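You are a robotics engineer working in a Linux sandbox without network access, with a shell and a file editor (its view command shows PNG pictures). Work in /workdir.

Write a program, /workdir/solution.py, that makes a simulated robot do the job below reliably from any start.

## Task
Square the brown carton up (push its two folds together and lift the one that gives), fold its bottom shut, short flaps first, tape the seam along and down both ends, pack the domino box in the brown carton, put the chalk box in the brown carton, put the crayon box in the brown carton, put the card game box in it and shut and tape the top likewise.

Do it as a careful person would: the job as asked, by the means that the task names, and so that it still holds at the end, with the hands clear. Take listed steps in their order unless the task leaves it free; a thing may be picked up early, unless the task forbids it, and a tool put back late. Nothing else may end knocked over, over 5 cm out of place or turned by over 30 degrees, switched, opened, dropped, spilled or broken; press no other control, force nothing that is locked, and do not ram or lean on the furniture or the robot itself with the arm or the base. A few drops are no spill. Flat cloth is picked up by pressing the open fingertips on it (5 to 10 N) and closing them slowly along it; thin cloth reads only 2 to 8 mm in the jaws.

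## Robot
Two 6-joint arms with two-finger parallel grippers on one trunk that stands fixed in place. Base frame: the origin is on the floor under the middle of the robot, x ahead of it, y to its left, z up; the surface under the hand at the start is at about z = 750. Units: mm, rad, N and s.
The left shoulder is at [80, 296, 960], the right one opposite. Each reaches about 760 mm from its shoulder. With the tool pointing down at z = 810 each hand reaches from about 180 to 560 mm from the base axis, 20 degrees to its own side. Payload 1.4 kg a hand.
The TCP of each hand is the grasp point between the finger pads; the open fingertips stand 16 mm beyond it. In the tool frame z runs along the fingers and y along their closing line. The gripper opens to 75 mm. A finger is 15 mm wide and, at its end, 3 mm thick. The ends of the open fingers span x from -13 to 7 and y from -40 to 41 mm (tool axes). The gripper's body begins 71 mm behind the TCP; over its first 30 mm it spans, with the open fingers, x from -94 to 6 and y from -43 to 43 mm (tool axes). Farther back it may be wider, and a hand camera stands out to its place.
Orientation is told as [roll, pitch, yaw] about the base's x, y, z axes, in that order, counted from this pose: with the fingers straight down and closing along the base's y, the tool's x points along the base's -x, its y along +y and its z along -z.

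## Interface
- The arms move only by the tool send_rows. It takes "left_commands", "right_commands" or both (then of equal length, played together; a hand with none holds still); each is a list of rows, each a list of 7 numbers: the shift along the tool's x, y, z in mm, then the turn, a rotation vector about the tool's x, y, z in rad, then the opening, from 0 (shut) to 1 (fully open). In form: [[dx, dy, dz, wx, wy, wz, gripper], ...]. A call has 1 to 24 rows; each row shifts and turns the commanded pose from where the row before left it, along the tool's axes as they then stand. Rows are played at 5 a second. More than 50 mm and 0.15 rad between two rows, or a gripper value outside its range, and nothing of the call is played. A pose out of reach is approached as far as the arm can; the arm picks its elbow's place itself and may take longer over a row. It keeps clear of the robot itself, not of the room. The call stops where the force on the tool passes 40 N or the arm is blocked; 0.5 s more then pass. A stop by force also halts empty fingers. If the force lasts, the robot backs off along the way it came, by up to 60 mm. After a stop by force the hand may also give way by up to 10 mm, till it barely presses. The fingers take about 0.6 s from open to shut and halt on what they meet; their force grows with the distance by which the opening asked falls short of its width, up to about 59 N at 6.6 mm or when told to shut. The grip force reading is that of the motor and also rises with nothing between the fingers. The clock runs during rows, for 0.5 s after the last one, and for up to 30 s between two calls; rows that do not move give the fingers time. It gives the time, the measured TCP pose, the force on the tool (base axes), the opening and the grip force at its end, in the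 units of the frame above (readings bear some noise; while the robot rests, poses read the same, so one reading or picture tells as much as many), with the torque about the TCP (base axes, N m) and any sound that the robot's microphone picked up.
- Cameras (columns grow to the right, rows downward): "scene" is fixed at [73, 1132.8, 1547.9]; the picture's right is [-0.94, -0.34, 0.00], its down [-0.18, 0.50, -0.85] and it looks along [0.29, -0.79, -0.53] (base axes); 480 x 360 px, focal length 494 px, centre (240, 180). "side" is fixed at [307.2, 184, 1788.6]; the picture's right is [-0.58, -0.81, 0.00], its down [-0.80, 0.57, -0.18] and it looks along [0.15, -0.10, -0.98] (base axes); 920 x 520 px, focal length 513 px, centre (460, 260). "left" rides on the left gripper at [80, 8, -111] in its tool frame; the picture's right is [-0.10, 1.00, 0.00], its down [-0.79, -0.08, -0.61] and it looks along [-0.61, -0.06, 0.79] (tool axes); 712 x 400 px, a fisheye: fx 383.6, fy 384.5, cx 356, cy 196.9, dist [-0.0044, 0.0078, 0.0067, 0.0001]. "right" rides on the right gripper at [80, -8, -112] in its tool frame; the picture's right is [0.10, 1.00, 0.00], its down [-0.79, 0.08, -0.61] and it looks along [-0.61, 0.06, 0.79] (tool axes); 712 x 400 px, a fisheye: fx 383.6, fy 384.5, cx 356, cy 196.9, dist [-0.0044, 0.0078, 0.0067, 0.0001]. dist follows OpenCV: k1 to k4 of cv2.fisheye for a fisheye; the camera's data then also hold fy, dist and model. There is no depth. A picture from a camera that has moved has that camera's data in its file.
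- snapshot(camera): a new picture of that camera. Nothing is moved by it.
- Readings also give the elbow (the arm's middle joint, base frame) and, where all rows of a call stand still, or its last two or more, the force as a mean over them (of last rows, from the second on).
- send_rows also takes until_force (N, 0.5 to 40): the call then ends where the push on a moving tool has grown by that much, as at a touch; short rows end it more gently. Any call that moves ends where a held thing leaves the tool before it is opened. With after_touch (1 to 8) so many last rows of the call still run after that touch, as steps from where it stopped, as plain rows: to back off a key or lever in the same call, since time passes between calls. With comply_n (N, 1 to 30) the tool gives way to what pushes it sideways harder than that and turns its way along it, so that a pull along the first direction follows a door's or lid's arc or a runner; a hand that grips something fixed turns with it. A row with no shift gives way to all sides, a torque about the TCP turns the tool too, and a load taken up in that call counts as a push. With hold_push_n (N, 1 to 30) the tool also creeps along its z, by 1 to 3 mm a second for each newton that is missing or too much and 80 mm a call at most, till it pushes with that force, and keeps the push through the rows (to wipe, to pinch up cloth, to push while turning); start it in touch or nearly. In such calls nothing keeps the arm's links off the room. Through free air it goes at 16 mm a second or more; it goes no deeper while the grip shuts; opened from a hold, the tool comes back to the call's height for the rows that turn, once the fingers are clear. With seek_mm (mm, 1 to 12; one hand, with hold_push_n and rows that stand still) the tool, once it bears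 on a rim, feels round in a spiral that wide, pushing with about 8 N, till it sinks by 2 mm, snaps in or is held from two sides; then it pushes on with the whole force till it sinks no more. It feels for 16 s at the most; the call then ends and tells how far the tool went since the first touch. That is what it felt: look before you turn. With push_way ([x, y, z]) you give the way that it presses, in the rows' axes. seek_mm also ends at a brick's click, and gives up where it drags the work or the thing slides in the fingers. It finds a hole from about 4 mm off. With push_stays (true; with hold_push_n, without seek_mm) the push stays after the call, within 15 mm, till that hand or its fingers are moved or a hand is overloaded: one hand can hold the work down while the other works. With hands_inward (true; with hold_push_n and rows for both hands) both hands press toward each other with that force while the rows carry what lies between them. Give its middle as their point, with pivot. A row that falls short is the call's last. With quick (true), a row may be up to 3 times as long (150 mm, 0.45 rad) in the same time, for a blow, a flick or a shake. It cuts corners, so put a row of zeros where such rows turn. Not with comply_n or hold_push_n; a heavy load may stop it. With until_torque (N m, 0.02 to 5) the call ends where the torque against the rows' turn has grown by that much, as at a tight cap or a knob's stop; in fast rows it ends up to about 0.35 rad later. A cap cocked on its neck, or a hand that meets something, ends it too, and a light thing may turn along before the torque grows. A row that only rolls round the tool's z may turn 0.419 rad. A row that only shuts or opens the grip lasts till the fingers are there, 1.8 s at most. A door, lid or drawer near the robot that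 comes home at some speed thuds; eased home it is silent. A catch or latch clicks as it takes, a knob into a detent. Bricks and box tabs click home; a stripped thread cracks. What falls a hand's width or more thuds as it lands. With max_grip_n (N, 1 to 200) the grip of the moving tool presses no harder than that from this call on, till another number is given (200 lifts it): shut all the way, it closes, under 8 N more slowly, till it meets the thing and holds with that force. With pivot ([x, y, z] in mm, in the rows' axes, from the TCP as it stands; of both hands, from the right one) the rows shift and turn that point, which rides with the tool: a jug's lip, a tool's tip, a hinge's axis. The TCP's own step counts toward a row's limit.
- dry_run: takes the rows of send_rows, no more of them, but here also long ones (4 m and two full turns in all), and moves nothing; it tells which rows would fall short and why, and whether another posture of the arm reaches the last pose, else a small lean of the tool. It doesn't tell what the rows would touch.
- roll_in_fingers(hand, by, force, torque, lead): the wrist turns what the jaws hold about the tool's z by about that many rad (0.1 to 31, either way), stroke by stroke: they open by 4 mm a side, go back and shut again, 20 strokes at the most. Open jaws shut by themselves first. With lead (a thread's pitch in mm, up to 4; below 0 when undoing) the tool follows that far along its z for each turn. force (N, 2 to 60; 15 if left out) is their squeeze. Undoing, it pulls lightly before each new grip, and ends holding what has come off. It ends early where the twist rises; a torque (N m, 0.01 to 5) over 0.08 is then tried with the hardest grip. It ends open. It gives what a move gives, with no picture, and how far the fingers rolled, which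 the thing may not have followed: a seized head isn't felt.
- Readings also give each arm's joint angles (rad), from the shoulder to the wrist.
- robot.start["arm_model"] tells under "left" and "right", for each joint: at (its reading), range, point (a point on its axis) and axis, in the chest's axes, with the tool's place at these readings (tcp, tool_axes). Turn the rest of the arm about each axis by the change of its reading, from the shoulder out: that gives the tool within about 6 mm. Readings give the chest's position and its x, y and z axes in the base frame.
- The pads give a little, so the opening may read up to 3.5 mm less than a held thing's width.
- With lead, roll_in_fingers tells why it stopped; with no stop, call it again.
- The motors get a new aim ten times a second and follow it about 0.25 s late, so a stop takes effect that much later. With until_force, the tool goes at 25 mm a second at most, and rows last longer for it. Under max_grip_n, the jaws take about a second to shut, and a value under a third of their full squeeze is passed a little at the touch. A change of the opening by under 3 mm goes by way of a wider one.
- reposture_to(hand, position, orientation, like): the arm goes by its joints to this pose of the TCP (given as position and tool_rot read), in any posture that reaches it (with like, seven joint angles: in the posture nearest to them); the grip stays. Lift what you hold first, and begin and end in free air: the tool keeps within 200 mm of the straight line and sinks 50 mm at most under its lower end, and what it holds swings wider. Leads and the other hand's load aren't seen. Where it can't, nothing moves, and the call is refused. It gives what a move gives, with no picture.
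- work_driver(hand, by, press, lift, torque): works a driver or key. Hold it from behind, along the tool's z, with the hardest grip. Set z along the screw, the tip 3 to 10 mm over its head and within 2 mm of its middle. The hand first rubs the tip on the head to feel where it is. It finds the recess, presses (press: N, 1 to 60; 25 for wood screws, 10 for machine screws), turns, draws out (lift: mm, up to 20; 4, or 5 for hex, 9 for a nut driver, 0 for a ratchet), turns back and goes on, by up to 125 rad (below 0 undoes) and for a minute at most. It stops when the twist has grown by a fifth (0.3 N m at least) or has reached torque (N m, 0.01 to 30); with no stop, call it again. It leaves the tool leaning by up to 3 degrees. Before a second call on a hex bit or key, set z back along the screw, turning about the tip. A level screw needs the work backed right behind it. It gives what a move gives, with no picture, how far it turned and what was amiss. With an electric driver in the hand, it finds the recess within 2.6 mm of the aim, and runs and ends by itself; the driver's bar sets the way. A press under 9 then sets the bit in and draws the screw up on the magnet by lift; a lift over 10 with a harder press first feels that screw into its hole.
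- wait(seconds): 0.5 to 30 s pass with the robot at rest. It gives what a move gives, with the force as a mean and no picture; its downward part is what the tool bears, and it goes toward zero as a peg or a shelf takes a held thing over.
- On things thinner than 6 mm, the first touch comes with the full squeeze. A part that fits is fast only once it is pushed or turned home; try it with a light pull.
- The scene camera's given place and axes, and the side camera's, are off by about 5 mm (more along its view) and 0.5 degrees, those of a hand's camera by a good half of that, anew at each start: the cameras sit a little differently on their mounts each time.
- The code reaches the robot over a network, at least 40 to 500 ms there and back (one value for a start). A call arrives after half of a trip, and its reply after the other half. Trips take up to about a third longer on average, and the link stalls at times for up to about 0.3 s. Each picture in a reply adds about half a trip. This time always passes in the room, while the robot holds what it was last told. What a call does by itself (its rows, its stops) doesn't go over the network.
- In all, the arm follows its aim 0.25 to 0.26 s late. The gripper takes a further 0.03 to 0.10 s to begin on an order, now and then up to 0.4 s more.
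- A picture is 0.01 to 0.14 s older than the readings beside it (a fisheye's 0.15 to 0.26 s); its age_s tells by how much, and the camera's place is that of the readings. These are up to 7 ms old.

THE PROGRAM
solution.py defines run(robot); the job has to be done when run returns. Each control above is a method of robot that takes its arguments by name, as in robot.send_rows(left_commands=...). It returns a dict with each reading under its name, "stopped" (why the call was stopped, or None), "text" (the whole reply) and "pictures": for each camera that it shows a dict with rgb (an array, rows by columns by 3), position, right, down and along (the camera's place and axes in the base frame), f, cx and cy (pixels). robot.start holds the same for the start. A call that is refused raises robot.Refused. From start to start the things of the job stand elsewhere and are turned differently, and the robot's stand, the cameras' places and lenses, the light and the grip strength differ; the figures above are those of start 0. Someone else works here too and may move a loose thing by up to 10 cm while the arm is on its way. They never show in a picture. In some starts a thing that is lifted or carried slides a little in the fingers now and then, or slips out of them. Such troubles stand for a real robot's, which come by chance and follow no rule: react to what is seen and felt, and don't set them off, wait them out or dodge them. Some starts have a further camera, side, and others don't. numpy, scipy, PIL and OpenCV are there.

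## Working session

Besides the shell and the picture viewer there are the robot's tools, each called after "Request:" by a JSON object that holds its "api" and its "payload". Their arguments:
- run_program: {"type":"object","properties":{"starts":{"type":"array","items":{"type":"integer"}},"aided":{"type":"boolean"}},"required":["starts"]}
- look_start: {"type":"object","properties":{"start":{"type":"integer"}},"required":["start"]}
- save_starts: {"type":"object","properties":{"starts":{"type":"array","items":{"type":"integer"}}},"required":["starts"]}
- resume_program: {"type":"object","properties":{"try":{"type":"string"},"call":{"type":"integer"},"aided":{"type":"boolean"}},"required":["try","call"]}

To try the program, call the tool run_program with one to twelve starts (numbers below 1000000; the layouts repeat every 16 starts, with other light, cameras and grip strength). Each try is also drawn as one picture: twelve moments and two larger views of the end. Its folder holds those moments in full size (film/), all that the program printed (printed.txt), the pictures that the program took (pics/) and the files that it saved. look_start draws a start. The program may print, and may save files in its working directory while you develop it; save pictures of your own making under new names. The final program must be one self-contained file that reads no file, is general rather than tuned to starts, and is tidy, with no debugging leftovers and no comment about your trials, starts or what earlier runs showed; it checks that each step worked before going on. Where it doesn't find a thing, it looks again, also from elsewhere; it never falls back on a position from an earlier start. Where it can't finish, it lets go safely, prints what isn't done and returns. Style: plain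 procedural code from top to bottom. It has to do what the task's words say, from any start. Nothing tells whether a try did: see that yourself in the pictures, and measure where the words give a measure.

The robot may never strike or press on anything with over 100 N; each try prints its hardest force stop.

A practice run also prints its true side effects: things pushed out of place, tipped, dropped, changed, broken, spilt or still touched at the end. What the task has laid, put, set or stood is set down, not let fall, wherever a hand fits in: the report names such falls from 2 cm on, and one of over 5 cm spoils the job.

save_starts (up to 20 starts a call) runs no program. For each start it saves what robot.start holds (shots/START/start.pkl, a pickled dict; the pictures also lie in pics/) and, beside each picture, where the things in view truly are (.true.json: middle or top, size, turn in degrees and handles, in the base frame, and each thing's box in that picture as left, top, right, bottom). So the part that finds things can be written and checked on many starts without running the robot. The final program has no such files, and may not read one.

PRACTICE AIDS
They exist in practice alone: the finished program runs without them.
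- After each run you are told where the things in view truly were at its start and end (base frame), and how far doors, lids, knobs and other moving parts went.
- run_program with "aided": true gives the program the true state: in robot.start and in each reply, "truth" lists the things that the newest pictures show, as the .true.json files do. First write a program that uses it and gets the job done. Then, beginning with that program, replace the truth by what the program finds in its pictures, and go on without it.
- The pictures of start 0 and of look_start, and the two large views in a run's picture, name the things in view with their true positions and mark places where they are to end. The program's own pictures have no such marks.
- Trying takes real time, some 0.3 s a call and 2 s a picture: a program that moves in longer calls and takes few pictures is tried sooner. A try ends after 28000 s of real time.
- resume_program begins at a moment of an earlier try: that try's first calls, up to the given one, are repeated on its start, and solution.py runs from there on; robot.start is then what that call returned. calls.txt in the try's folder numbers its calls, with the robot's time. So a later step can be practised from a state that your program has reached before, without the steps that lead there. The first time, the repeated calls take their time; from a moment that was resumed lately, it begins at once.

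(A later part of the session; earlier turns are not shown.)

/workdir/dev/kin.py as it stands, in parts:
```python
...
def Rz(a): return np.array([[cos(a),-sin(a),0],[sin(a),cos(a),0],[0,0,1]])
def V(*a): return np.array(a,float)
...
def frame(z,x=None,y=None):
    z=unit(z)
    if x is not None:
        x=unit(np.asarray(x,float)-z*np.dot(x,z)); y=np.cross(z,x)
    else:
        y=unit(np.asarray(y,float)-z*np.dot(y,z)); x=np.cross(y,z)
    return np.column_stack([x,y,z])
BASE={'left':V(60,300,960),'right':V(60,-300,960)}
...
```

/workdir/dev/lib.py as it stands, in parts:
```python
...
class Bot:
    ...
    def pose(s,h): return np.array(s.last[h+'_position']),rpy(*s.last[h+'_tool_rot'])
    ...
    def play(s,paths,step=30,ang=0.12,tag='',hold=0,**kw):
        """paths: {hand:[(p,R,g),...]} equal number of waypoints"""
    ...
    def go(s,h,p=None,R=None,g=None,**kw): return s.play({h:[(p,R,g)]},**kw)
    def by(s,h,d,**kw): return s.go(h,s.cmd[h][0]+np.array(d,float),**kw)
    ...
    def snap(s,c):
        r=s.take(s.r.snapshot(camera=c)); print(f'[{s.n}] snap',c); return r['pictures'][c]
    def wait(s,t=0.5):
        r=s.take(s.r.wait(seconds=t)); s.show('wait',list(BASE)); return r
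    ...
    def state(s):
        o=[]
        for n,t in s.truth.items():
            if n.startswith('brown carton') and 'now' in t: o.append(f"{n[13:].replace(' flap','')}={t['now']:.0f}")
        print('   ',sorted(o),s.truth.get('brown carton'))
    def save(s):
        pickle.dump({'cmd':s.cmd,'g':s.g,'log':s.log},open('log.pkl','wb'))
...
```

Request:
{"api": "run_program", "payload": {"starts": [10], "aided": true}}

```text
start 10: the program ran to its end; ended at 38 s after 25 calls; force stops 0; side effects: none; picture: runs/003_start10/film.png
truly, at the start (base frame, mm): domino box middle [600.0, 174.0, 777.0], turned 98.0 degrees; brown carton inside top [395.0, 80.0, 832.0], turned -90.0 degrees; chalk box middle [350.0, -225.0, 774.0], turned 2.0 degrees; crayon box middle [330.0, 230.0, 773.0], turned 163.0 degrees; card game box middle [485.0, -225.0, 771.0], turned 5.0 degrees; brown carton left bottom flap middle [358.0, 110.0, 767.0], turned to 0.0 degrees (shut 90.0, open 0.0); red tape gun middle [449.0, -350.0, 788.0], turned 0.0 degrees; brown carton front bottom flap middle [354.0, 80.0, 761.0], turned to 0.0 degrees (shut 90.0, open 0.0); brown carton left wall middle [440.0, 110.0, 767.0], turned to 2.0 degrees (shut 90.0, open 0.0); brown carton back bottom flap middle [354.0, -60.0, 770.0], turned to 0.0 degrees (shut 90.0, open 0.0); black work board middle [440.0, 10.0, 754.0], turned -90.0 degrees; brown carton left top flap middle [522.0, 110.0, 767.0], turned to 0.0 degrees (shut 90.0, open 0.0); brown carton front top flap middle [526.0, 80.0, 761.0], turned to 0.0 degrees (shut 90.0, open 0.0); brown carton right bottom flap middle [358.0, -90.0, 763.0], turned to -0.0 degrees (shut 90.0, open 0.0); brown carton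 back wall middle [440.0, -60.0, 770.0], turned to 178.0 degrees (shut 90.0, open 0.0); base tier left door middle [386.0, 487.0, 871.0], turned to 0.0 degrees (shut 0.0, open 150.0)
truly, at the end (base frame, mm): brown carton middle [440.0, 80.0, 761.0], turned -90.0 degrees; domino box middle [600.0, 174.0, 777.0], turned 98.0 degrees; brown carton inside top [395.0, 80.0, 832.0], turned -90.0 degrees; chalk box middle [350.0, -225.0, 774.0], turned 2.0 degrees; crayon box middle [330.0, 230.0, 773.0], turned 163.0 degrees; card game box middle [485.0, -225.0, 771.0], turned 5.0 degrees; brown carton back wall middle [440.0, -60.0, 770.0], turned to 178.0 degrees (shut 90.0, open 0.0); brown carton back bottom flap middle [354.0, -60.0, 770.0], turned to 0.0 degrees (shut 90.0, open 0.0); black work board middle [440.0, 10.0, 754.0], turned -90.0 degrees; brown carton back top flap middle [526.0, -60.0, 770.0], turned to 0.0 degrees (shut 90.0, open 0.0); brown carton left bottom flap middle [358.0, 110.0, 767.0], turned to 0.0 degrees (shut 90.0, open 0.0); brown carton front bottom flap middle [354.0, 80.0, 761.0], turned to 0.0 degrees (shut 90.0, open 0.0); brown carton left wall middle [440.0, 110.0, 767.0], turned to 2.0 degrees (shut 90.0, open 0.0); brown carton front top flap middle [526.0, 80.0, 761.0], turned to 0.0 degrees (shut 90.0, open 0.0); brown carton left top flap middle [522.0, 110.0, 767.0], turned to 0.0 degrees (shut 90.0, open 0.0); red tape gun middle [449.0, -350.0, 788.0], turned 0.0 degrees
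truly, parts that move: brown carton left bottom flap turns from 90 (shut) to 0 (open) degrees: 0 at the start, 0 to 0 on the way, 0 at the end; brown carton front bottom flap turns from 90 (shut) to 0 (open) degrees: 0 at the start, 0 to 0 on the way, 0 at the end; brown carton left wall turns from 90 (shut) to 0 (open) degrees: 2 at the start, 2 to 2 on the way, 2 at the end; brown carton back bottom flap turns from 90 (shut) to 0 (open) degrees: 0 at the start, 0 to 0 on the way, 0 at the end; brown carton left top flap turns from 90 (shut) to 0 (open) degrees: 0 at the start, 0 to 0 on the way, 0 at the end; brown carton front top flap turns from 90 (shut) to 0 (open) degrees: 0 at the start, 0 to 0 on the way, 0 at the end; brown carton right bottom flap turns from 90 (shut) to 0 (open) degrees: -0 at the start, -0 to -0 on the way, -0 at the end; brown carton back wall turns from 90 (shut) to 0 (open) degrees: 178 at the start, 178 to 178 on the way, 178 at the end
8] d=[-3.1, -0.6, 1.5] dr=[0.1, -0.0, -0.5] F=[1.8, -0.9, -0.8] w=75.1/0.0  
[4] snap right
0.0790368607100187 [ 553.2743161  -382.92691502  901.81634359] [[ 0.17364818 -0.98480775  0.        ]
 [-0.98480775 -0.17364818  0.        ]
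 [ 0.         -0.         -1.        ]]
[5 t=7.4]  r p=[532.9, -371.0, 900.4] d=[-2.4, 0.3, -4.9] dr=[0.0, 0.6, -0.3] F=[-0.7, 0.1, -0.7] w=75.1/0.0  
[6 t=9.5]  r p=[551.9, -379.1, 902.3] d=[-1.4, 3.8, 0.5] dr=[0.2, -0.3, -0.1] F=[-0.7, 0.0, 0.4] w=75.1/0.1  
[7] snap right
0.9383484401943822 [ 547.87057598 -336.53121795  835.43604956] [[-0.48393518 -0.81273832  0.32444284]
 [-0.82217319  0.29527806 -0.48666426]
 [ 0.29972984 -0.50226217 -0.81110711]]
WARN unreachable right  -0.109
[8 t=10.8]  r p=[551.7, -379.2, 922.4] d=[-1.6, 3.7, -9.4] dr=[0.1, -0.1, -0.1] F=[-3.0, 0.5, -1.5] w=75.1/0.1  ['right hand out of reach, approached as far as the arm can: row 1 (row 1: joint 4 at its end (1 is at the shoulder); short by 12.0 mm and 0.0 rad)']
[9 t=13.9]  r p=[548.8, -343.5, 851.1] d=[0.9, -7.0, 1.1] dr=[-0.7, -0.3, -0.0] F=[1.3, -0.6, 2.6] w=75.1/0.1  
[10] snap right
0.6220719565961326 [ 546.29413529 -399.55030377  849.15656025] [[-0.38250618 -0.8651161   0.32444284]
 [-0.71675388  0.49942144  0.48666426]
 [-0.5830548  -0.04639357 -0.81110711]]
[11 t=15.2]  r p=[545.2, -341.5, 871.5] d=[-2.7, -5.0, -8.5] dr=[-0.9, 0.7, 0.0] F=[-0.9, -0.4, -0.8] w=75.1/0.0  
[12 t=18.9]  r p=[545.8, -403.1, 848.0] d=[-0.5, -3.5, -2.0] dr=[-0.6, -0.2, -0.1] F=[0.2, 0.1, -0.8] w=75.1/0.0  
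[13] snap right
0.5225775785813123 [ 391.59561954 -366.59344627  892.4906626 ] [[-0.17364818 -0.98480775  0.        ]
 [-0.98480775  0.17364818  0.        ]
 [ 0.          0.         -1.        ]]
[14 t=20.3]  r p=[545.1, -403.1, 872.8] d=[-1.2, -3.5, -7.2] dr=[-0.3, 0.7, -0.1] F=[-2.3, 1.5, -0.2] w=75.1/0.0  
[15 t=22.8]  r p=[392.6, -370.8, 890.7] d=[1.0, -4.2, -1.8] dr=[0.1, 0.1, -0.3] F=[-0.3, -0.4, 0.7] w=75.1/0.1  
[16] snap right
[17 t=28.7]  r p=[400.6, -80.5, 942.2] d=[-1.7, -6.5, -3.8] dr=[-0.6, -0.2, 0.3] F=[-1.3, -1.1, -0.4] w=75.1/0.0  
[18 t=29.6]  r p=[399.8, -67.9, 945.9] d=[-0.2, -7.9, -4.1] dr=[-0.5, -0.1, 0.2] F=[0.1, 0.9, 0.5] w=75.1/0.0  
[19 t=35.0]  l p=[377.5, 132.9, 998.3] d=[-2.5, 2.9, -1.7] dr=[0.2, 0.0, 0.2] F=[-0.4, -0.1, 0.5] w=75.0/0.0  
[20] snap left
[21 t=36.7] grip r p=[399.6, -65.5, 946.8] d=[-0.4, -5.5, -3.2] dr=[-0.3, -0.2, 0.1] F=[-0.47, -0.41, -0.32] w=0.0/45.8  
[22] snap left
[23] snap right
[24] snap scene
[25] snap side
```

```bash
cd /workdir; cat > dev/mont.py <<'E'
import sys
from PIL import Image, ImageDraw
def mont(files,out,cols=2,scale=1.0):
    ims=[Image.open(f).convert('RGB') for f in files]
    ims=[i.resize((int(i.width*scale),int(i.height*scale)),Image.LANCZOS) for i in ims]
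    w=max(i.width for i in ims);h=max(i.height for i in ims)
    W=Image.new('RGB',(w*cols,h*((len(ims)+cols-1)//cols)))
    for k,i in enumerate(ims):
        ImageDraw.Draw(i).text((4,4),files[k].split('/')[-1],fill=(255,255,0))
        W.paste(i,((k%cols)*w,(k//cols)*h))
    W.save(out)
if __name__=='__main__':
    mont(sys.argv[4:],sys.argv[1],int(sys.argv[2]),float(sys.argv[3]))
E
cd runs/003_start10/pics; python3 /workdir/dev/mont.py /workdir/v/a.png 2 1.3 004_right.png 007_right.png 010_right.png 013_right.png 016_right.png 022_left.png
```

```text
Traceback (most recent call last):
  File "/workdir/dev/mont.py", line 13, in <module>
    mont(sys.argv[4:],sys.argv[1],int(sys.argv[2]),float(sys.argv[3]))
    ~~~~^^^^^^^^^^^^^^^^^^^^^^^^^^^^^^^^^^^^^^^^^^^^^^^^^^^^^^^^^^^^^^
  File "/workdir/dev/mont.py", line 4, in mont
    ims=[Image.open(f).convert('RGB') for f in files]
         ~~~~~~~~~~^^^
FileNotFoundError: [Errno 2] No such file or directory: '004_right.png'
```

View /workdir/v/a.png

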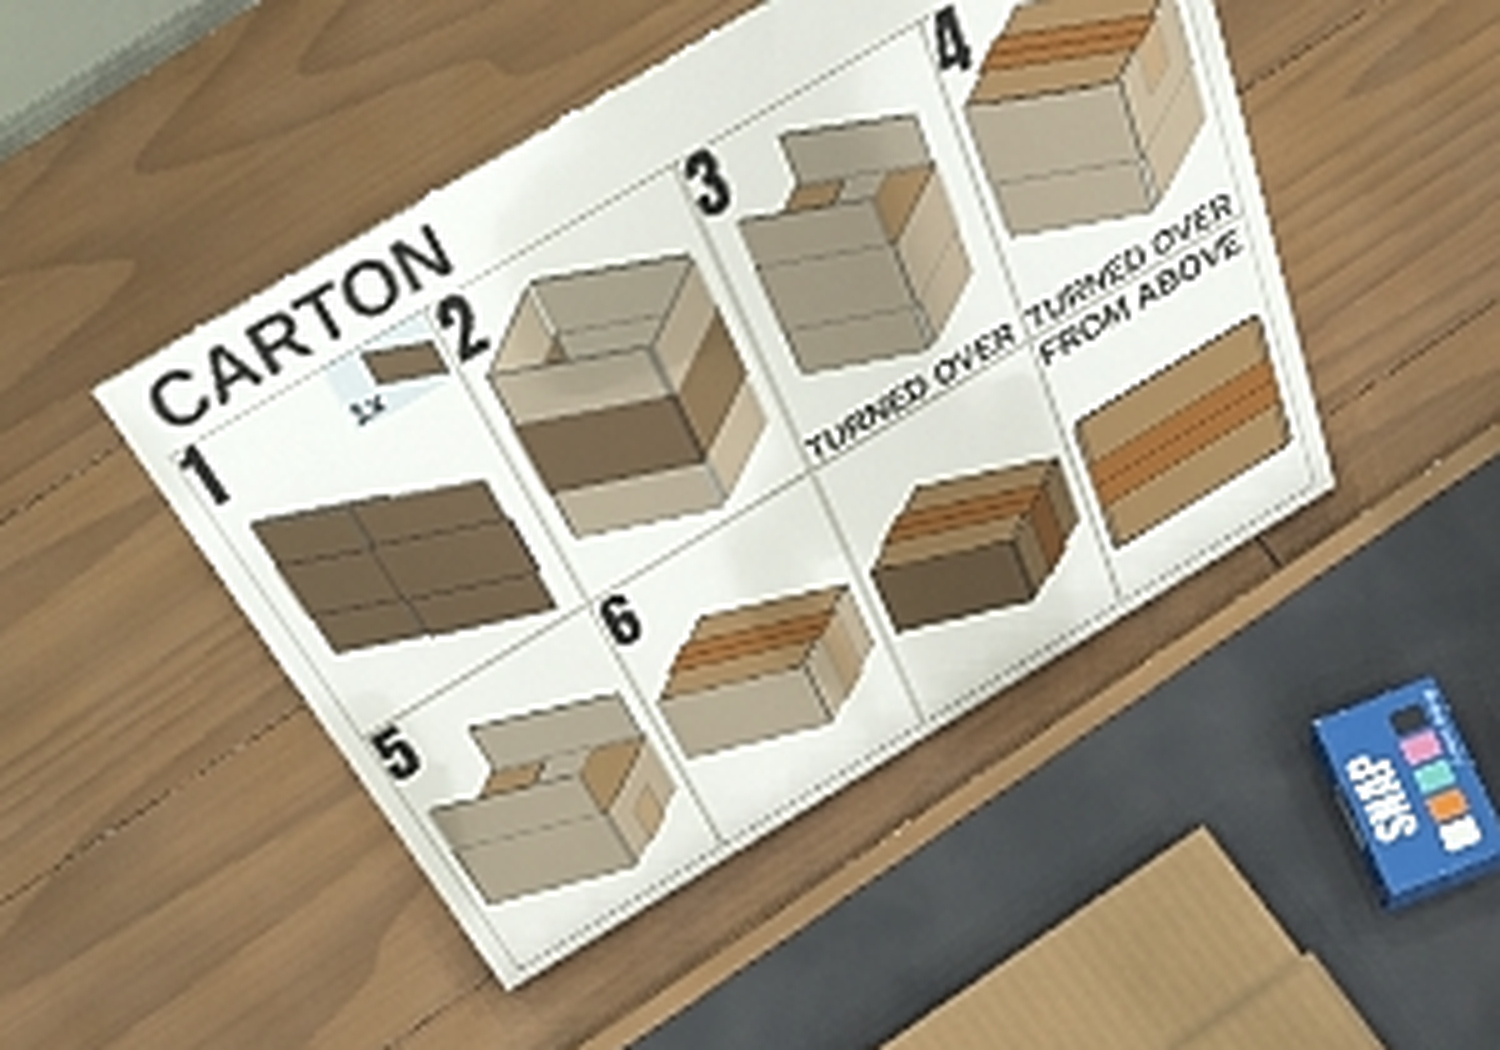

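```bash
cd /workdir/runs/003_start10/pics; ls *.png | tr '\n' ' '; python3 /workdir/dev/mont.py /workdir/v/a.png 2 1.3 $(ls *right.png | sed -n 2,6p) $(ls *left.png | tail -1)
```

```text
000_left.png 000_right.png 000_scene.png 000_side.png 005_right.png 008_right.png 012_right.png 016_right.png 019_right.png 025_left.png 027_left.png 028_right.png 029_scene.png 030_side.png 
```

View /workdir/v/a.png

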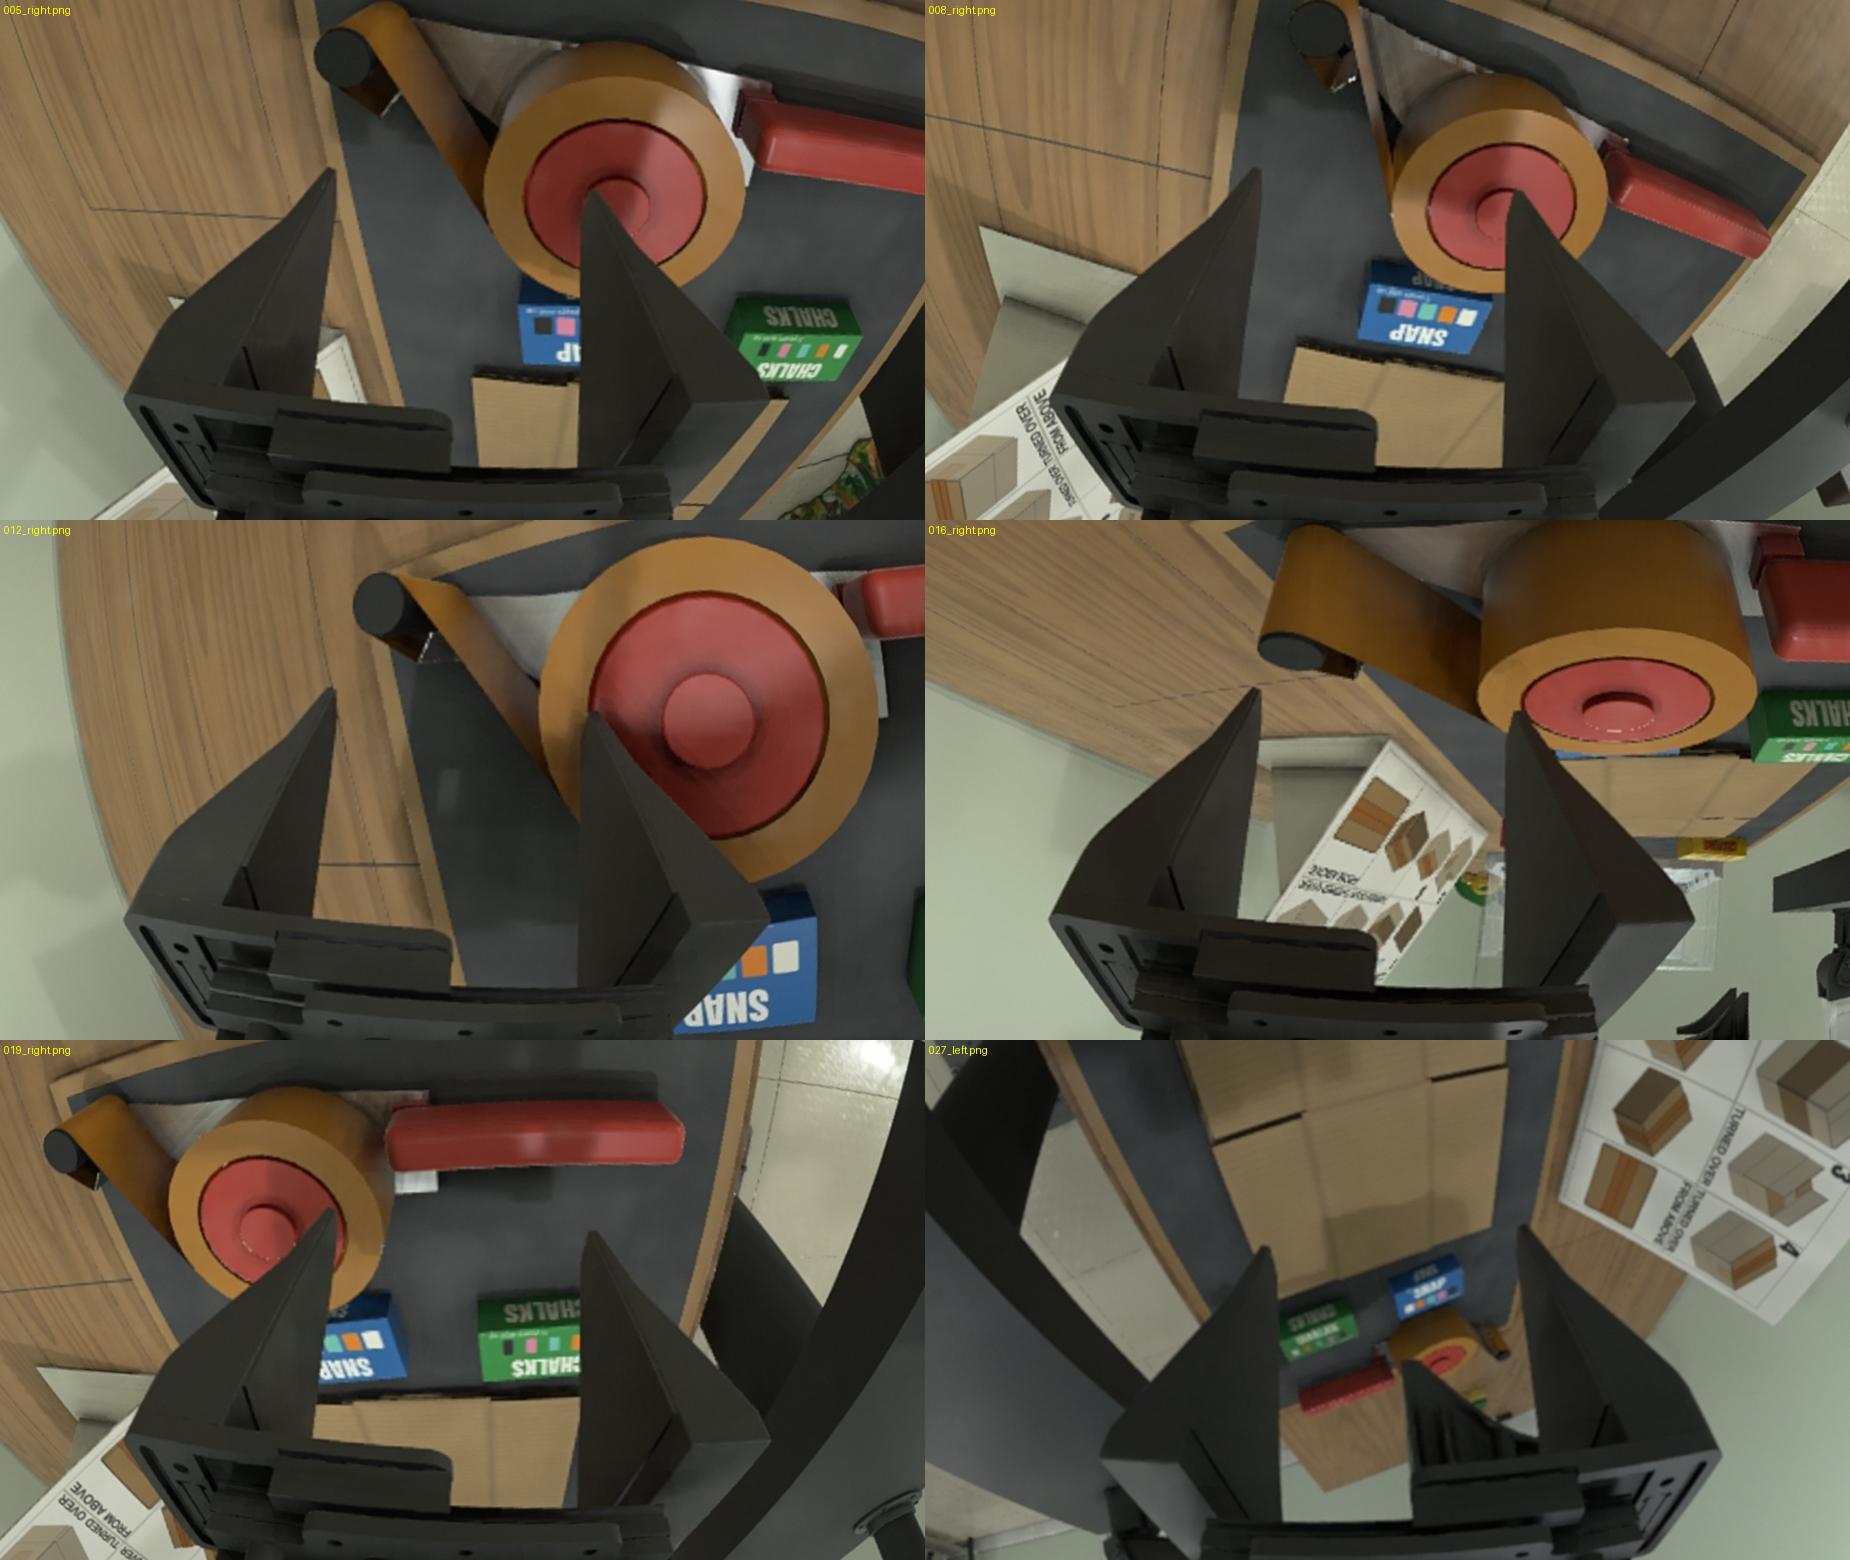

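```bash
cd /workdir/dev; cat > cam.py <<'E'
from kin import *
import cv2, json
from PIL import Image
class Cam:
    def __init__(s,d):
        s.p=np.array(d['position'],float); M=np.column_stack([d['right'],d['down'],d['along']]).astype(float)
        u,_,v=np.linalg.svd(M); s.R=u@v
        s.f=d['f']; s.fy=d.get('fy',d['f']); s.c=V(d['cx'],d['cy']); s.k=np.array(d['dist']) if d.get('model')=='fisheye' else None
        s.rgb=d.get('rgb')
    def proj(s,P):
        Q=(np.atleast_2d(P)-s.p)@s.R
        if s.k is None: xy=Q[:,:2]/Q[:,2:3]
        else:
            r=np.hypot(Q[:,0],Q[:,1])+1e-9; t=np.arctan2(r,Q[:,2]); t2=t*t
            xy=Q[:,:2]*(t*(1+t2*(s.k[0]+t2*(s.k[1]+t2*(s.k[2]+t2*s.k[3]))))/r)[:,None]
        return xy*[s.f,s.fy]+s.c-0.5
    def ray(s,uv):
        xy=(np.atleast_2d(uv)+0.5-s.c)/[s.f,s.fy]
        if s.k is None: d=np.column_stack([xy,np.ones(len(xy))])
        else:
            r=np.hypot(*xy.T)+1e-9; t=r.copy()
            for _ in range(8):
                t2=t*t; t=r/(1+t2*(s.k[0]+t2*(s.k[1]+t2*(s.k[2]+t2*s.k[3]))))
            d=np.column_stack([xy*(np.sin(t)/r)[:,None],np.cos(t)])
        d=d@s.R.T
        return d/np.linalg.norm(d,axis=1,keepdims=True)
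    def hit(s,uv,z):
        d=s.ray(uv); return s.p+d*((z-s.p[2])/d[:,2])[:,None]
def load(path):
    d=json.load(open(path[:-4]+'.json')) if __import__('os').path.exists(path[:-4]+'.json') else json.load(open(__import__('os').path.dirname(path)+'/000_'+path[:-4].split('_')[-1]+'.json'))
    d['rgb']=np.array(Image.open(path).convert('RGB')); return Cam(d)
def box_edges(c,size,yaw):
    R=Rz(radians(yaw)); P=np.array([[x,y,z] for x in(-.5,.5) for y in(-.5,.5) for z in(-.5,.5)])*size@R.T+c
    return [(P[i],P[j]) for i in range(8) for j in range(i) if bin(i^j).count('1')==1]
def draw(img,cam,edges,col=(255,0,255),S=1):
    for a,b in edges:
        uv=(cam.proj(np.linspace(a,b,20))+0.5)*S-0.5
        if np.abs(uv).max()<5000: cv2.polylines(img,[np.round(uv*16).astype(np.int32)],False,col,1,cv2.LINE_AA,4)
def ortho(cam,z,x0,x1,y0,y1,res=1.0):
    xs=np.arange(x1,x0,-res); ys=np.arange(y1,y0,-res)
    X,Y=np.meshgrid(xs,ys,indexing='ij'); uv=cam.proj(np.column_stack([X.ravel(),Y.ravel(),np.full(X.size,z)])).reshape(*X.shape,2).astype(np.float32)
    return cv2.remap(cam.rgb,uv[...,0],uv[...,1],cv2.INTER_CUBIC)
E
cd /workdir; python3 - <<'E'
import sys; sys.path.insert(0,'/workdir/dev')
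from cam import *
T={}
for c in ['side','scene','left','right']:
    for t in json.load(open(f'/workdir/shots/10/pics/000_{c}.true.json'))['things']: T[t['name']]=t
E=[]
for n,t in T.items():
    if 'size' in t and 'centre' in t and 'gun' not in n and n!='brown carton': E+=box_edges(V(*t['centre']),V(*t['size']),t['yaw'])
E+=box_edges(V(440,10,765),V(340,241,10),-90)
ims=[]
for f in ['000_left','000_right','005_right','012_right','019_right','027_left']:
    c=load(f'runs/003_start10/pics/{f}.png'); im=c.rgb.copy(); draw(im,c,E); ims.append(im)
Image.fromarray(np.vstack([np.hstack(ims[i:i+2]) for i in (0,2,4)])).save('v/a.png')
E
```

```text
(no output)
```

View /workdir/v/a.png

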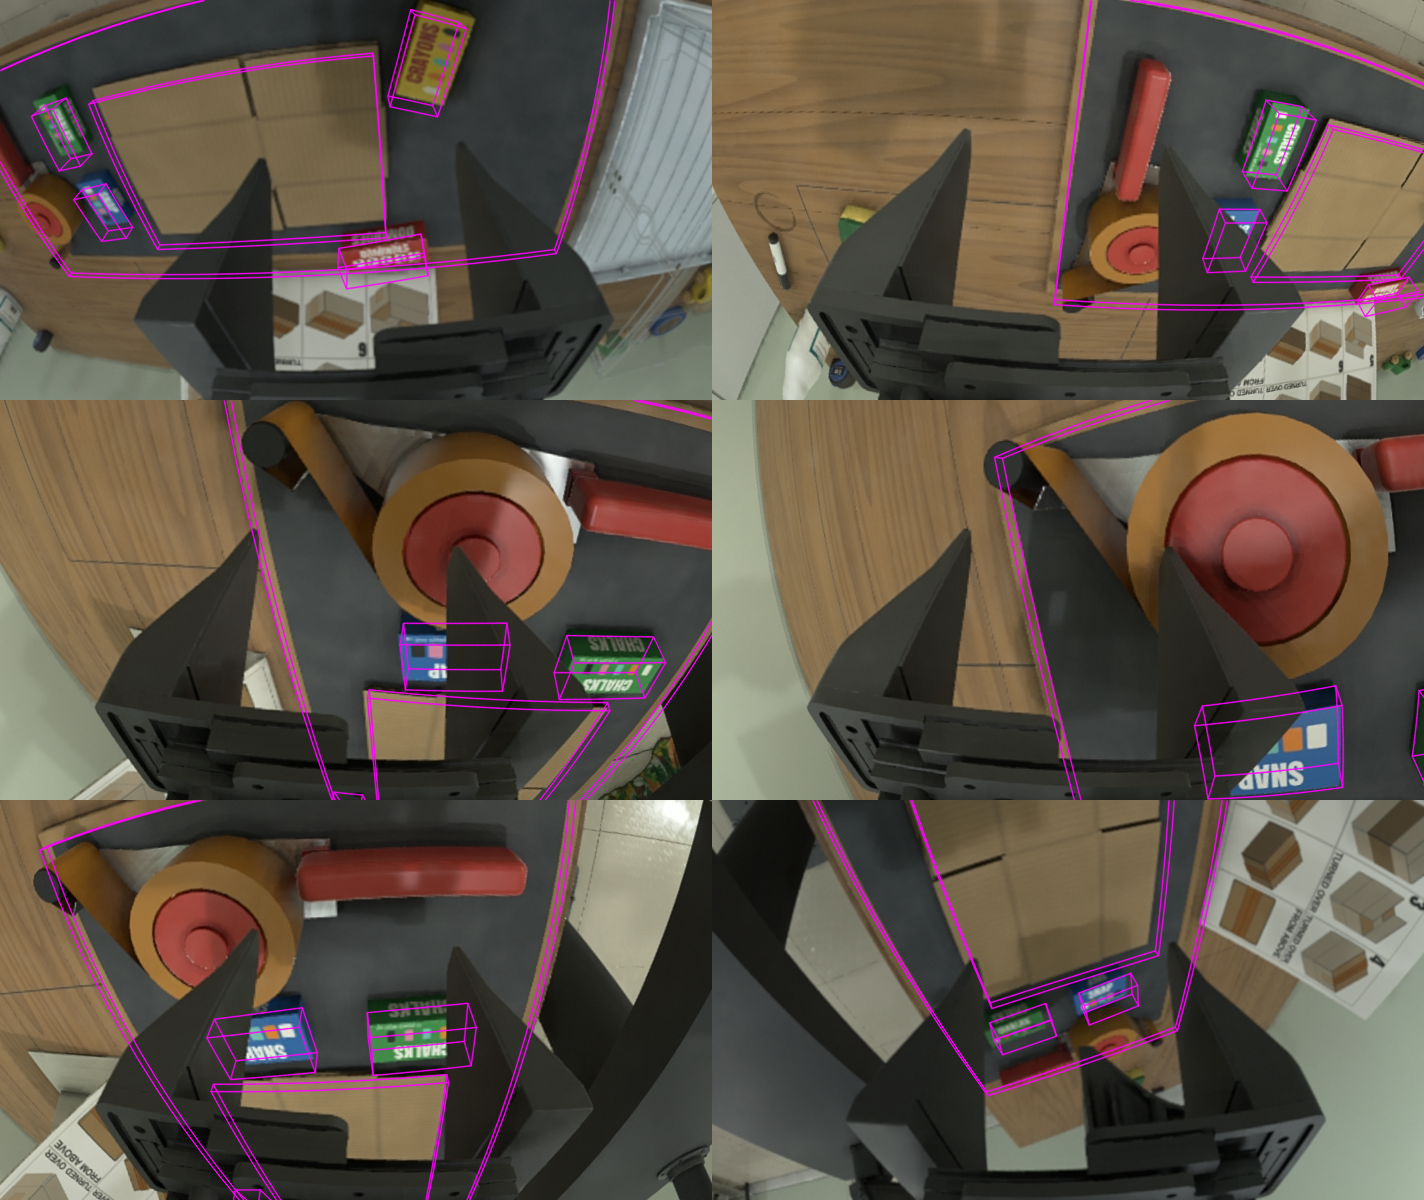

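```bash
cd /workdir; python3 - <<'E'
import sys; sys.path.insert(0,'/workdir/dev')
from cam import *
ims=[]
for f,z in [('012_right',812),('005_right',812),('019_right',800),('012_right',761)]:
    c=load(f'runs/003_start10/pics/{f}.png'); im=ortho(c,z,280,630,-440,-270,0.35)
    for x in range(280,630,10):
        r=int((630-x)/0.35); cv2.line(im,(0,r),(8 if x%50 else im.shape[1],r),(0,255,255),1)
        if x%50==0: cv2.putText(im,str(x),(10,r-2),0,0.45,(0,255,255))
    for y in range(-440,-270,10):
        r=int((-270-y)/0.35); cv2.line(im,(r,0),(r,8 if y%50 else im.shape[0]),(0,255,255),1)
        if y%50==0: cv2.putText(im,str(y),(r+2,22),0,0.45,(0,255,255))
    ims.append(im)
Image.fromarray(np.hstack(ims)).save('v/a.png')
E
```

```text
(no output)
```

View /workdir/v/a.png

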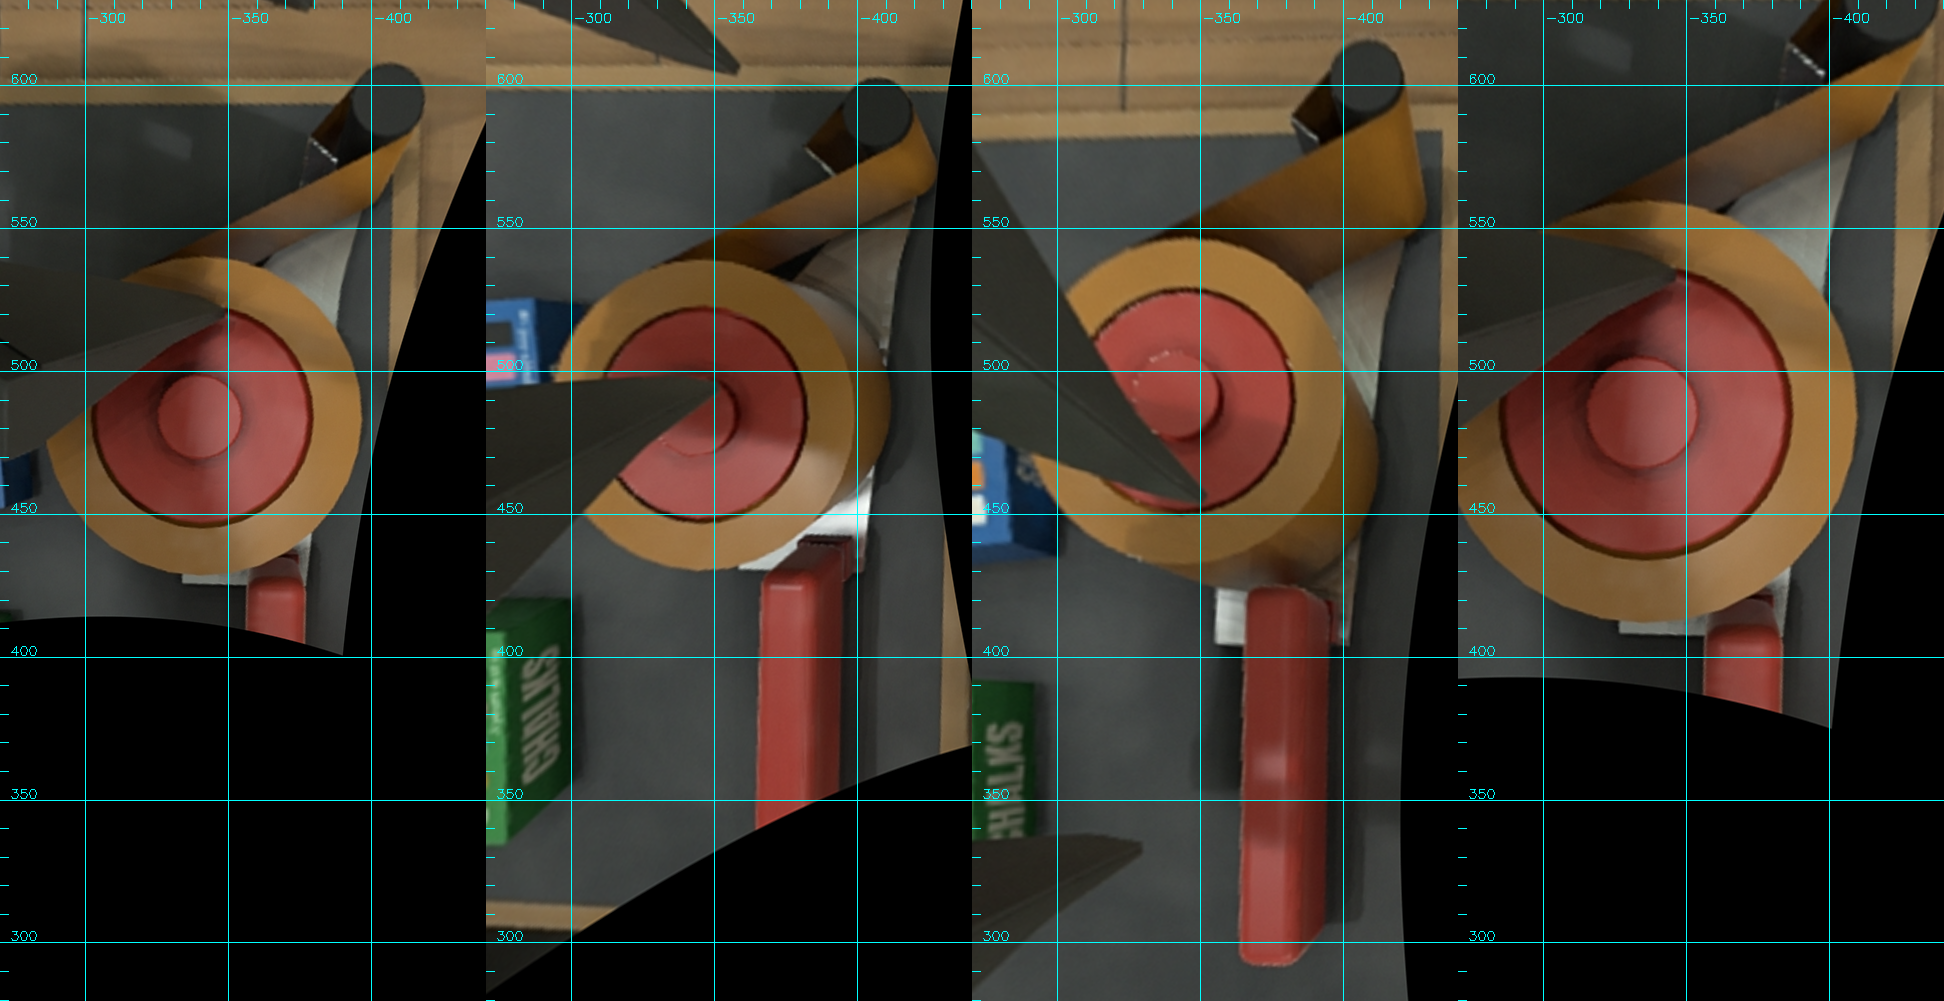

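```bash
cd /workdir; cat >> dev/lib.py <<'E'
def tip(R,p,d=16): return np.array(p,float)-R[:,2]*d+R[:,0]*3
E
cat > solution.py <<'E'
import sys; sys.path.insert(0,'/workdir/dev')
from lib import *
def run(robot):
    b=Bot(robot)
    cx,cy=390,-40
    RL=frame((0.1,-0.5,-0.85),x=(-1,0,0)); RR=frame((0.1,0.6,-0.8),x=(-1,0,0))
    b.play({'left':[(tip(RL,(cx,cy+185,830)),RL,0)],'right':[(tip(RR,(cx,cy-185,830)),RR,0)]},hold=1)
    b.play({'left':[(tip(RL,(cx,cy+185,775)),RL,0)],'right':[(tip(RR,(cx,cy-185,775)),RR,0)]},hold=2)
    for h in BASE:
        b.by(h,(0,0,-30),step=5,until_force=5)
        b.wait()
    b.snap('scene'); b.snap('right'); b.state()
    pl=b.pose('left')[0]; pr=b.pose('right')[0]
    for d in (10,20,25,30,40):
        b.play({'left':[(pl+V(0,-min(d,22),1),)],'right':[(pr+V(0,d,1),)]},step=5,hold=2); b.state()
    b.snap('scene'); b.snap('right'); b.state()
    for th in (10,20,30,45,60,75,90):
        t=radians(th)
        b.go('right',pr+V(0,40+125*(1-cos(t)),125*sin(t)*0.85),step=10,hold=2); b.state()
    b.snap('scene'); b.state()
    b.save()
E
```

```text
(no output)
```

Request:
{"api": "run_program", "payload": {"starts": [14], "aided": true}}

```text
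start 14: the program ran to its end; ended at 28 s after 23 calls; force stops 0; side effects: carton board is still touched; toy carton is still touched; toy carton right is still touched; toy carton left is still touched; picture: runs/004_start14/film.png
truly, at the start (base frame, mm): domino box middle [502.0, 206.0, 777.0], turned 116.0 degrees; brown carton inside top [345.0, 30.0, 832.0], turned -90.0 degrees; chalk box middle [300.0, -275.0, 774.0], turned 2.0 degrees; crayon box middle [313.0, 296.0, 773.0], turned -127.0 degrees; card game box middle [499.0, -278.0, 771.0], turned -105.0 degrees; brown carton back bottom flap middle [304.0, -110.0, 770.0], turned to 0.0 degrees (shut 90.0, open 0.0); brown carton left bottom flap middle [308.0, 60.0, 767.0], turned to 0.0 degrees (shut 90.0, open 0.0); brown carton back wall middle [390.0, -110.0, 770.0], turned to 178.0 degrees (shut 90.0, open 0.0); brown carton left wall middle [390.0, 60.0, 767.0], turned to 2.0 degrees (shut 90.0, open 0.0); brown carton front bottom flap middle [304.0, 30.0, 761.0], turned to 0.0 degrees (shut 90.0, open 0.0); black work board middle [390.0, -40.0, 754.0], turned -90.0 degrees; brown carton back top flap middle [476.0, -110.0, 770.0], turned to 0.0 degrees (shut 90.0, open 0.0); brown carton left top flap middle [472.0, 60.0, 767.0], turned to 0.0 degrees (shut 90.0, open 0.0); brown carton front top flap middle [476.0, 30.0, 761.0], turned to 0.0 degrees (shut 90.0, open 0.0); base tier left door middle [368.0, 434.0, 871.0], turned to 0.0 degrees (shut 0.0, open 150.0); red tape gun middle [398.0, -400.0, 788.0], turned 0.0 degrees
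truly, at the end (base frame, mm): domino box middle [502.0, 218.0, 777.0], turned 117.0 degrees; brown carton inside top [355.0, 61.0, 853.0], turned -84.0 degrees; chalk box middle [300.0, -275.0, 774.0], turned 2.0 degrees; crayon box middle [313.0, 296.0, 773.0], turned -127.0 degrees; card game box middle [499.0, -278.0, 771.0], turned -105.0 degrees; brown carton left wall middle [398.0, 80.0, 782.0], turned to 2.0 degrees (shut 90.0, open 0.0); brown carton right wall middle [417.0, -115.0, 822.0], turned to 2.0 degrees (shut 90.0, open 0.0); brown carton back wall middle [414.0, -84.0, 822.0], turned to 178.0 degrees (shut 90.0, open 0.0); brown carton left bottom flap middle [315.0, 72.0, 782.0], turned to 0.0 degrees (shut 90.0, open 0.0); brown carton right bottom flap middle [335.0, -123.0, 822.0], turned to -0.0 degrees (shut 90.0, open 0.0); brown carton left top flap middle [480.0, 88.0, 782.0], turned to 0.2 degrees (shut 90.0, open 0.0); brown carton front bottom flap middle [315.0, 41.0, 783.0], turned to 0.0 degrees (shut 90.0, open 0.0); brown carton back bottom flap middle [328.0, -93.0, 822.0], turned to 0.0 degrees (shut 90.0, open 0.0); brown carton front top flap middle [486.0, 58.0, 783.0], turned to 0.0 degrees (shut 90.0, open 0.0); brown carton back top flap middle [500.0, -76.0, 822.0], turned to 0.0 degrees (shut 90.0, open 0.0); black work board middle [390.0, -40.0, 754.0], turned -90.0 degrees
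truly, parts that move: brown carton back bottom flap turns from 90 (shut) to 0 (open) degrees: 0 at the start, 0 to 0 on the way, 0 at the end; brown carton left bottom flap turns from 90 (shut) to 0 (open) degrees: 0 at the start, 0 to 0 on the way, 0 at the end; brown carton back wall turns from 90 (shut) to 0 (open) degrees: 178 at the start, 178 to 178 on the way, 178 at the end; brown carton left wall turns from 90 (shut) to 0 (open) degrees: 2 at the start, 2 to 2 on the way, 2 at the end; brown carton front bottom flap turns from 90 (shut) to 0 (open) degrees: 0 at the start, 0 to 0 on the way, 0 at the end; brown carton back top flap turns from 90 (shut) to 0 (open) degrees: 0 at the start, 0 to 0 on the way, 0 at the end; brown carton left top flap turns from 90 (shut) to 0 (open) degrees: 0 at the start, 0 to 0.2 on the way, 0.2 at the end; brown carton front top flap turns from 90 (shut) to 0 (open) degrees: 0 at the start, 0 to 0 on the way, 0 at the end
 'left wall=2', 'right bottom=-0', 'right wall=2'] None
[14] snap scene
[15] snap right
    ['back bottom=0', 'back top=0', 'back wall=178', 'front bottom=0', 'front top=0', 'left bottom=0', 'left top=0', 'left wall=2', 'right bottom=-0', 'right wall=2'] None
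[16 t=17.7]  r p=[391.4, -215.8, 782.2] d=[2.8, -23.3, -12.5] dr=[-5.4, -0.7, -1.1] F=[1.32, -5.78, -1.06] w=0.0/38.8  
    ['back bottom=0', 'back top=0', 'back wall=178', 'front bottom=0', 'front top=0', 'left bottom=0', 'left top=0', 'left wall=2', 'right bottom=-0', 'right wall=2'] None
[17 t=19.1]  r p=[392.1, -214.6, 797.1] d=[3.5, -27.7, -15.4] dr=[-6.5, -1.3, -1.3] F=[0.54, -8.03, -0.57] w=0.0/38.5  
    ['back bottom=0', 'back top=0', 'back wall=178', 'front bottom=0', 'front top=0', 'left bottom=0', 'left top=0', 'left wall=2', 'right bottom=-0', 'right wall=2'] None
[18 t=20.4]  r p=[393.2, -211.9, 813.0] d=[4.6, -34.2, -16.3] dr=[-8.0, -1.4, -1.6] F=[0.41, -9.69, -0.13] w=0.0/39.4  
    ['back bottom=0', 'back top=0', 'back wall=178', 'front bottom=0', 'front top=0', 'left bottom=0', 'left top=0', 'left wall=2', 'right bottom=-0', 'right wall=2'] None
[19 t=22.1]  r p=[398.3, -205.8, 831.5] d=[9.7, -48.0, -19.8] dr=[-11.4, -2.4, -2.8] F=[0.58, -12.85, 0.98] w=0.0/38.7  
    ['back bottom=0', 'back top=0', 'back wall=178', 'front bottom=0', 'front top=0', 'left bottom=0', 'left top=0', 'left wall=2', 'right bottom=-0', 'right wall=2'] None
[20 t=23.9]  r p=[404.6, -196.7, 845.2] d=[16.0, -64.8, -23.0] dr=[-15.0, -3.7, -4.3] F=[0.46, -16.17, 2.47] w=0.0/38.4  
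    ['back bottom=0', 'back top=0', 'back wall=178', 'front bottom=0', 'front top=0', 'left bottom=0', 'left top=0', 'left wall=2', 'right bottom=-0', 'right wall=2'] None
[21 t=25.7]  r p=[412.1, -185.9, 851.8] d=[23.5, -84.1, -27.0] dr=[-19.1, -4.8, -6.1] F=[0.59, -20.56, 3.47] w=0.0/38.5  
    ['back bottom=0', 'back top=0', 'back wall=178', 'front bottom=0', 'front top=0', 'left bottom=0', 'left top=0', 'left wall=2', 'right bottom=-0', 'right wall=2'] None
[22 t=27.5]  r p=[419.8, -174.9, 854.1] d=[31.2, -105.5, -28.4] dr=[-23.4, -6.3, -8.2] F=[0.84, -24.56, 5.29] w=0.0/38.8  
    ['back bottom=0', 'back top=0', 'back wall=178', 'front bottom=0', 'front top=0', 'left bottom=0', 'left top=0', 'left wall=2', 'right bottom=-0', 'right wall=2'] None
[23] snap scene
    ['back bottom=0', 'back top=0', 'back wall=178', 'front bottom=0', 'front top=0', 'left bottom=0', 'left top=0', 'left wall=2', 'right bottom=-0', 'right wall=2'] None
```

```bash
cd /workdir/runs/004_start14; grep '^\[[0-9]' printed.txt | head -13 | cut -c1-330; cd pics; python3 /workdir/dev/mont.py /workdir/v/a.png 3 1.2 $(ls *scene.png | tail -3) $(ls *right.png | tail -2)
```

```text
[1 t=2.0]  l p=[384.8, 152.4, 845.8] d=[-0.6, -0.5, 2.3] dr=[0.2, -0.2, 0.3] F=[0.6, -0.4, -0.3] w=0.0/39.1 | r p=[384.9, -235.2, 841.7] d=[-0.5, -0.8, -0.8] dr=[-0.3, 0.1, 0.0] F=[-0.6, 0.4, -0.5] w=0.0/39.0  
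[2 t=3.4]  l p=[386.5, 153.7, 790.3] d=[1.1, 0.8, 1.8] dr=[0.3, -0.2, 0.2] F=[0.23, 0.05, 0.63] w=0.0/38.8 | r p=[388.3, -235.1, 789.6] d=[2.9, -0.7, 2.1] dr=[-0.4, -0.7, 0.1] F=[-0.02, -0.15, 0.33] w=0.0/39.1  
[3 t=5.2]  l p=[386.6, 153.2, 773.6] d=[1.2, 0.3, 15.1] dr=[0.0, -0.1, 0.2] F=[0.0, -0.1, 1.0] w=0.0/38.9 stopped in row 6 (left hand): the force on the tool changed by as much as was asked; the commanded pose now lies on the row's line, as far along as the tool got ["stopped in row 6 (left hand): the force on the tool changed b
[4 t=6.2] wait l p=[386.4, 152.9, 773.6] d=[-0.2, -0.3, 0.0] dr=[-0.1, -0.0, -0.0] F=[0.14, 0.17, 0.26] w=0.0/38.8 | r p=[388.4, -235.0, 789.8] d=[3.0, -0.6, 2.3] dr=[-0.4, -0.7, 0.1] F=[-0.18, 0.14, 0.18] w=0.0/39.6  
[5 t=8.0]  r p=[388.6, -234.4, 776.2] d=[3.2, -0.0, 18.7] dr=[-0.0, -0.4, -0.1] F=[-0.1, -0.5, -0.3] w=0.0/39.0 stopped in row 6 (right hand): the force on the tool changed by as much as was asked; the commanded pose now lies on the row's line, as far along as the tool got ["stopped in row 6 (right hand): the force on the tool c
[6 t=9.1] wait l p=[386.4, 152.8, 773.6] d=[-0.2, -0.4, 0.0] dr=[-0.1, -0.0, -0.0] F=[-0.04, -0.13, 0.22] w=0.0/39.1 | r p=[388.6, -234.4, 776.2] d=[0.0, 0.0, 0.0] dr=[0.0, 0.0, 0.0] F=[-0.01, -0.19, 0.12] w=0.0/39.1  
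[7] snap scene
[8] snap right
[9 t=10.9]  l p=[384.0, 143.3, 774.5] d=[-2.4, 0.5, -0.1] dr=[-0.2, 0.4, -0.2] F=[-0.12, 0.21, 0.02] w=0.0/39.1 | r p=[388.9, -224.8, 775.9] d=[0.3, -0.4, -1.3] dr=[-0.0, -0.2, 0.2] F=[0.78, -0.47, -0.51] w=0.0/39.2  
[10 t=12.3]  l p=[384.9, 138.5, 773.5] d=[-1.5, 5.7, -1.1] dr=[0.8, 0.3, 0.2] F=[-0.95, 1.98, 1.13] w=0.0/39.1 | r p=[389.4, -219.6, 776.1] d=[0.8, -5.2, -1.1] dr=[-0.6, -0.2, -0.3] F=[0.69, -2.5, 0.88] w=0.0/39.0  
[11 t=13.5]  l p=[384.8, 138.4, 773.5] d=[-1.6, 7.6, -1.1] dr=[0.9, 0.3, 0.3] F=[-0.5, 3.58, 2.08] w=0.0/38.9 | r p=[389.4, -219.3, 776.0] d=[0.8, -9.9, -1.2] dr=[-1.4, -0.0, -0.5] F=[0.17, -4.68, 2.07] w=0.0/38.7  
[12 t=14.7]  l p=[384.9, 138.4, 773.5] d=[-1.5, 7.6, -1.1] dr=[0.9, 0.3, 0.3] F=[-0.65, 3.36, 2.19] w=0.0/38.9 | r p=[389.3, -218.2, 775.9] d=[0.7, -13.8, -1.3] dr=[-2.1, 0.3, -1.0] F=[-0.01, -5.82, 3.18] w=0.0/39.2  
[13 t=16.1]  l p=[384.9, 138.5, 773.4] d=[-1.5, 7.7, -1.2] dr=[1.0, 0.3, 0.3] F=[-0.88, 3.56, 1.77] w=0.0/38.8 | r p=[389.3, -216.7, 776.0] d=[0.7, -22.3, -1.2] dr=[-3.8, 0.2, -1.5] F=[-0.65, -9.04, 5.84] w=0.0/39.1  
```

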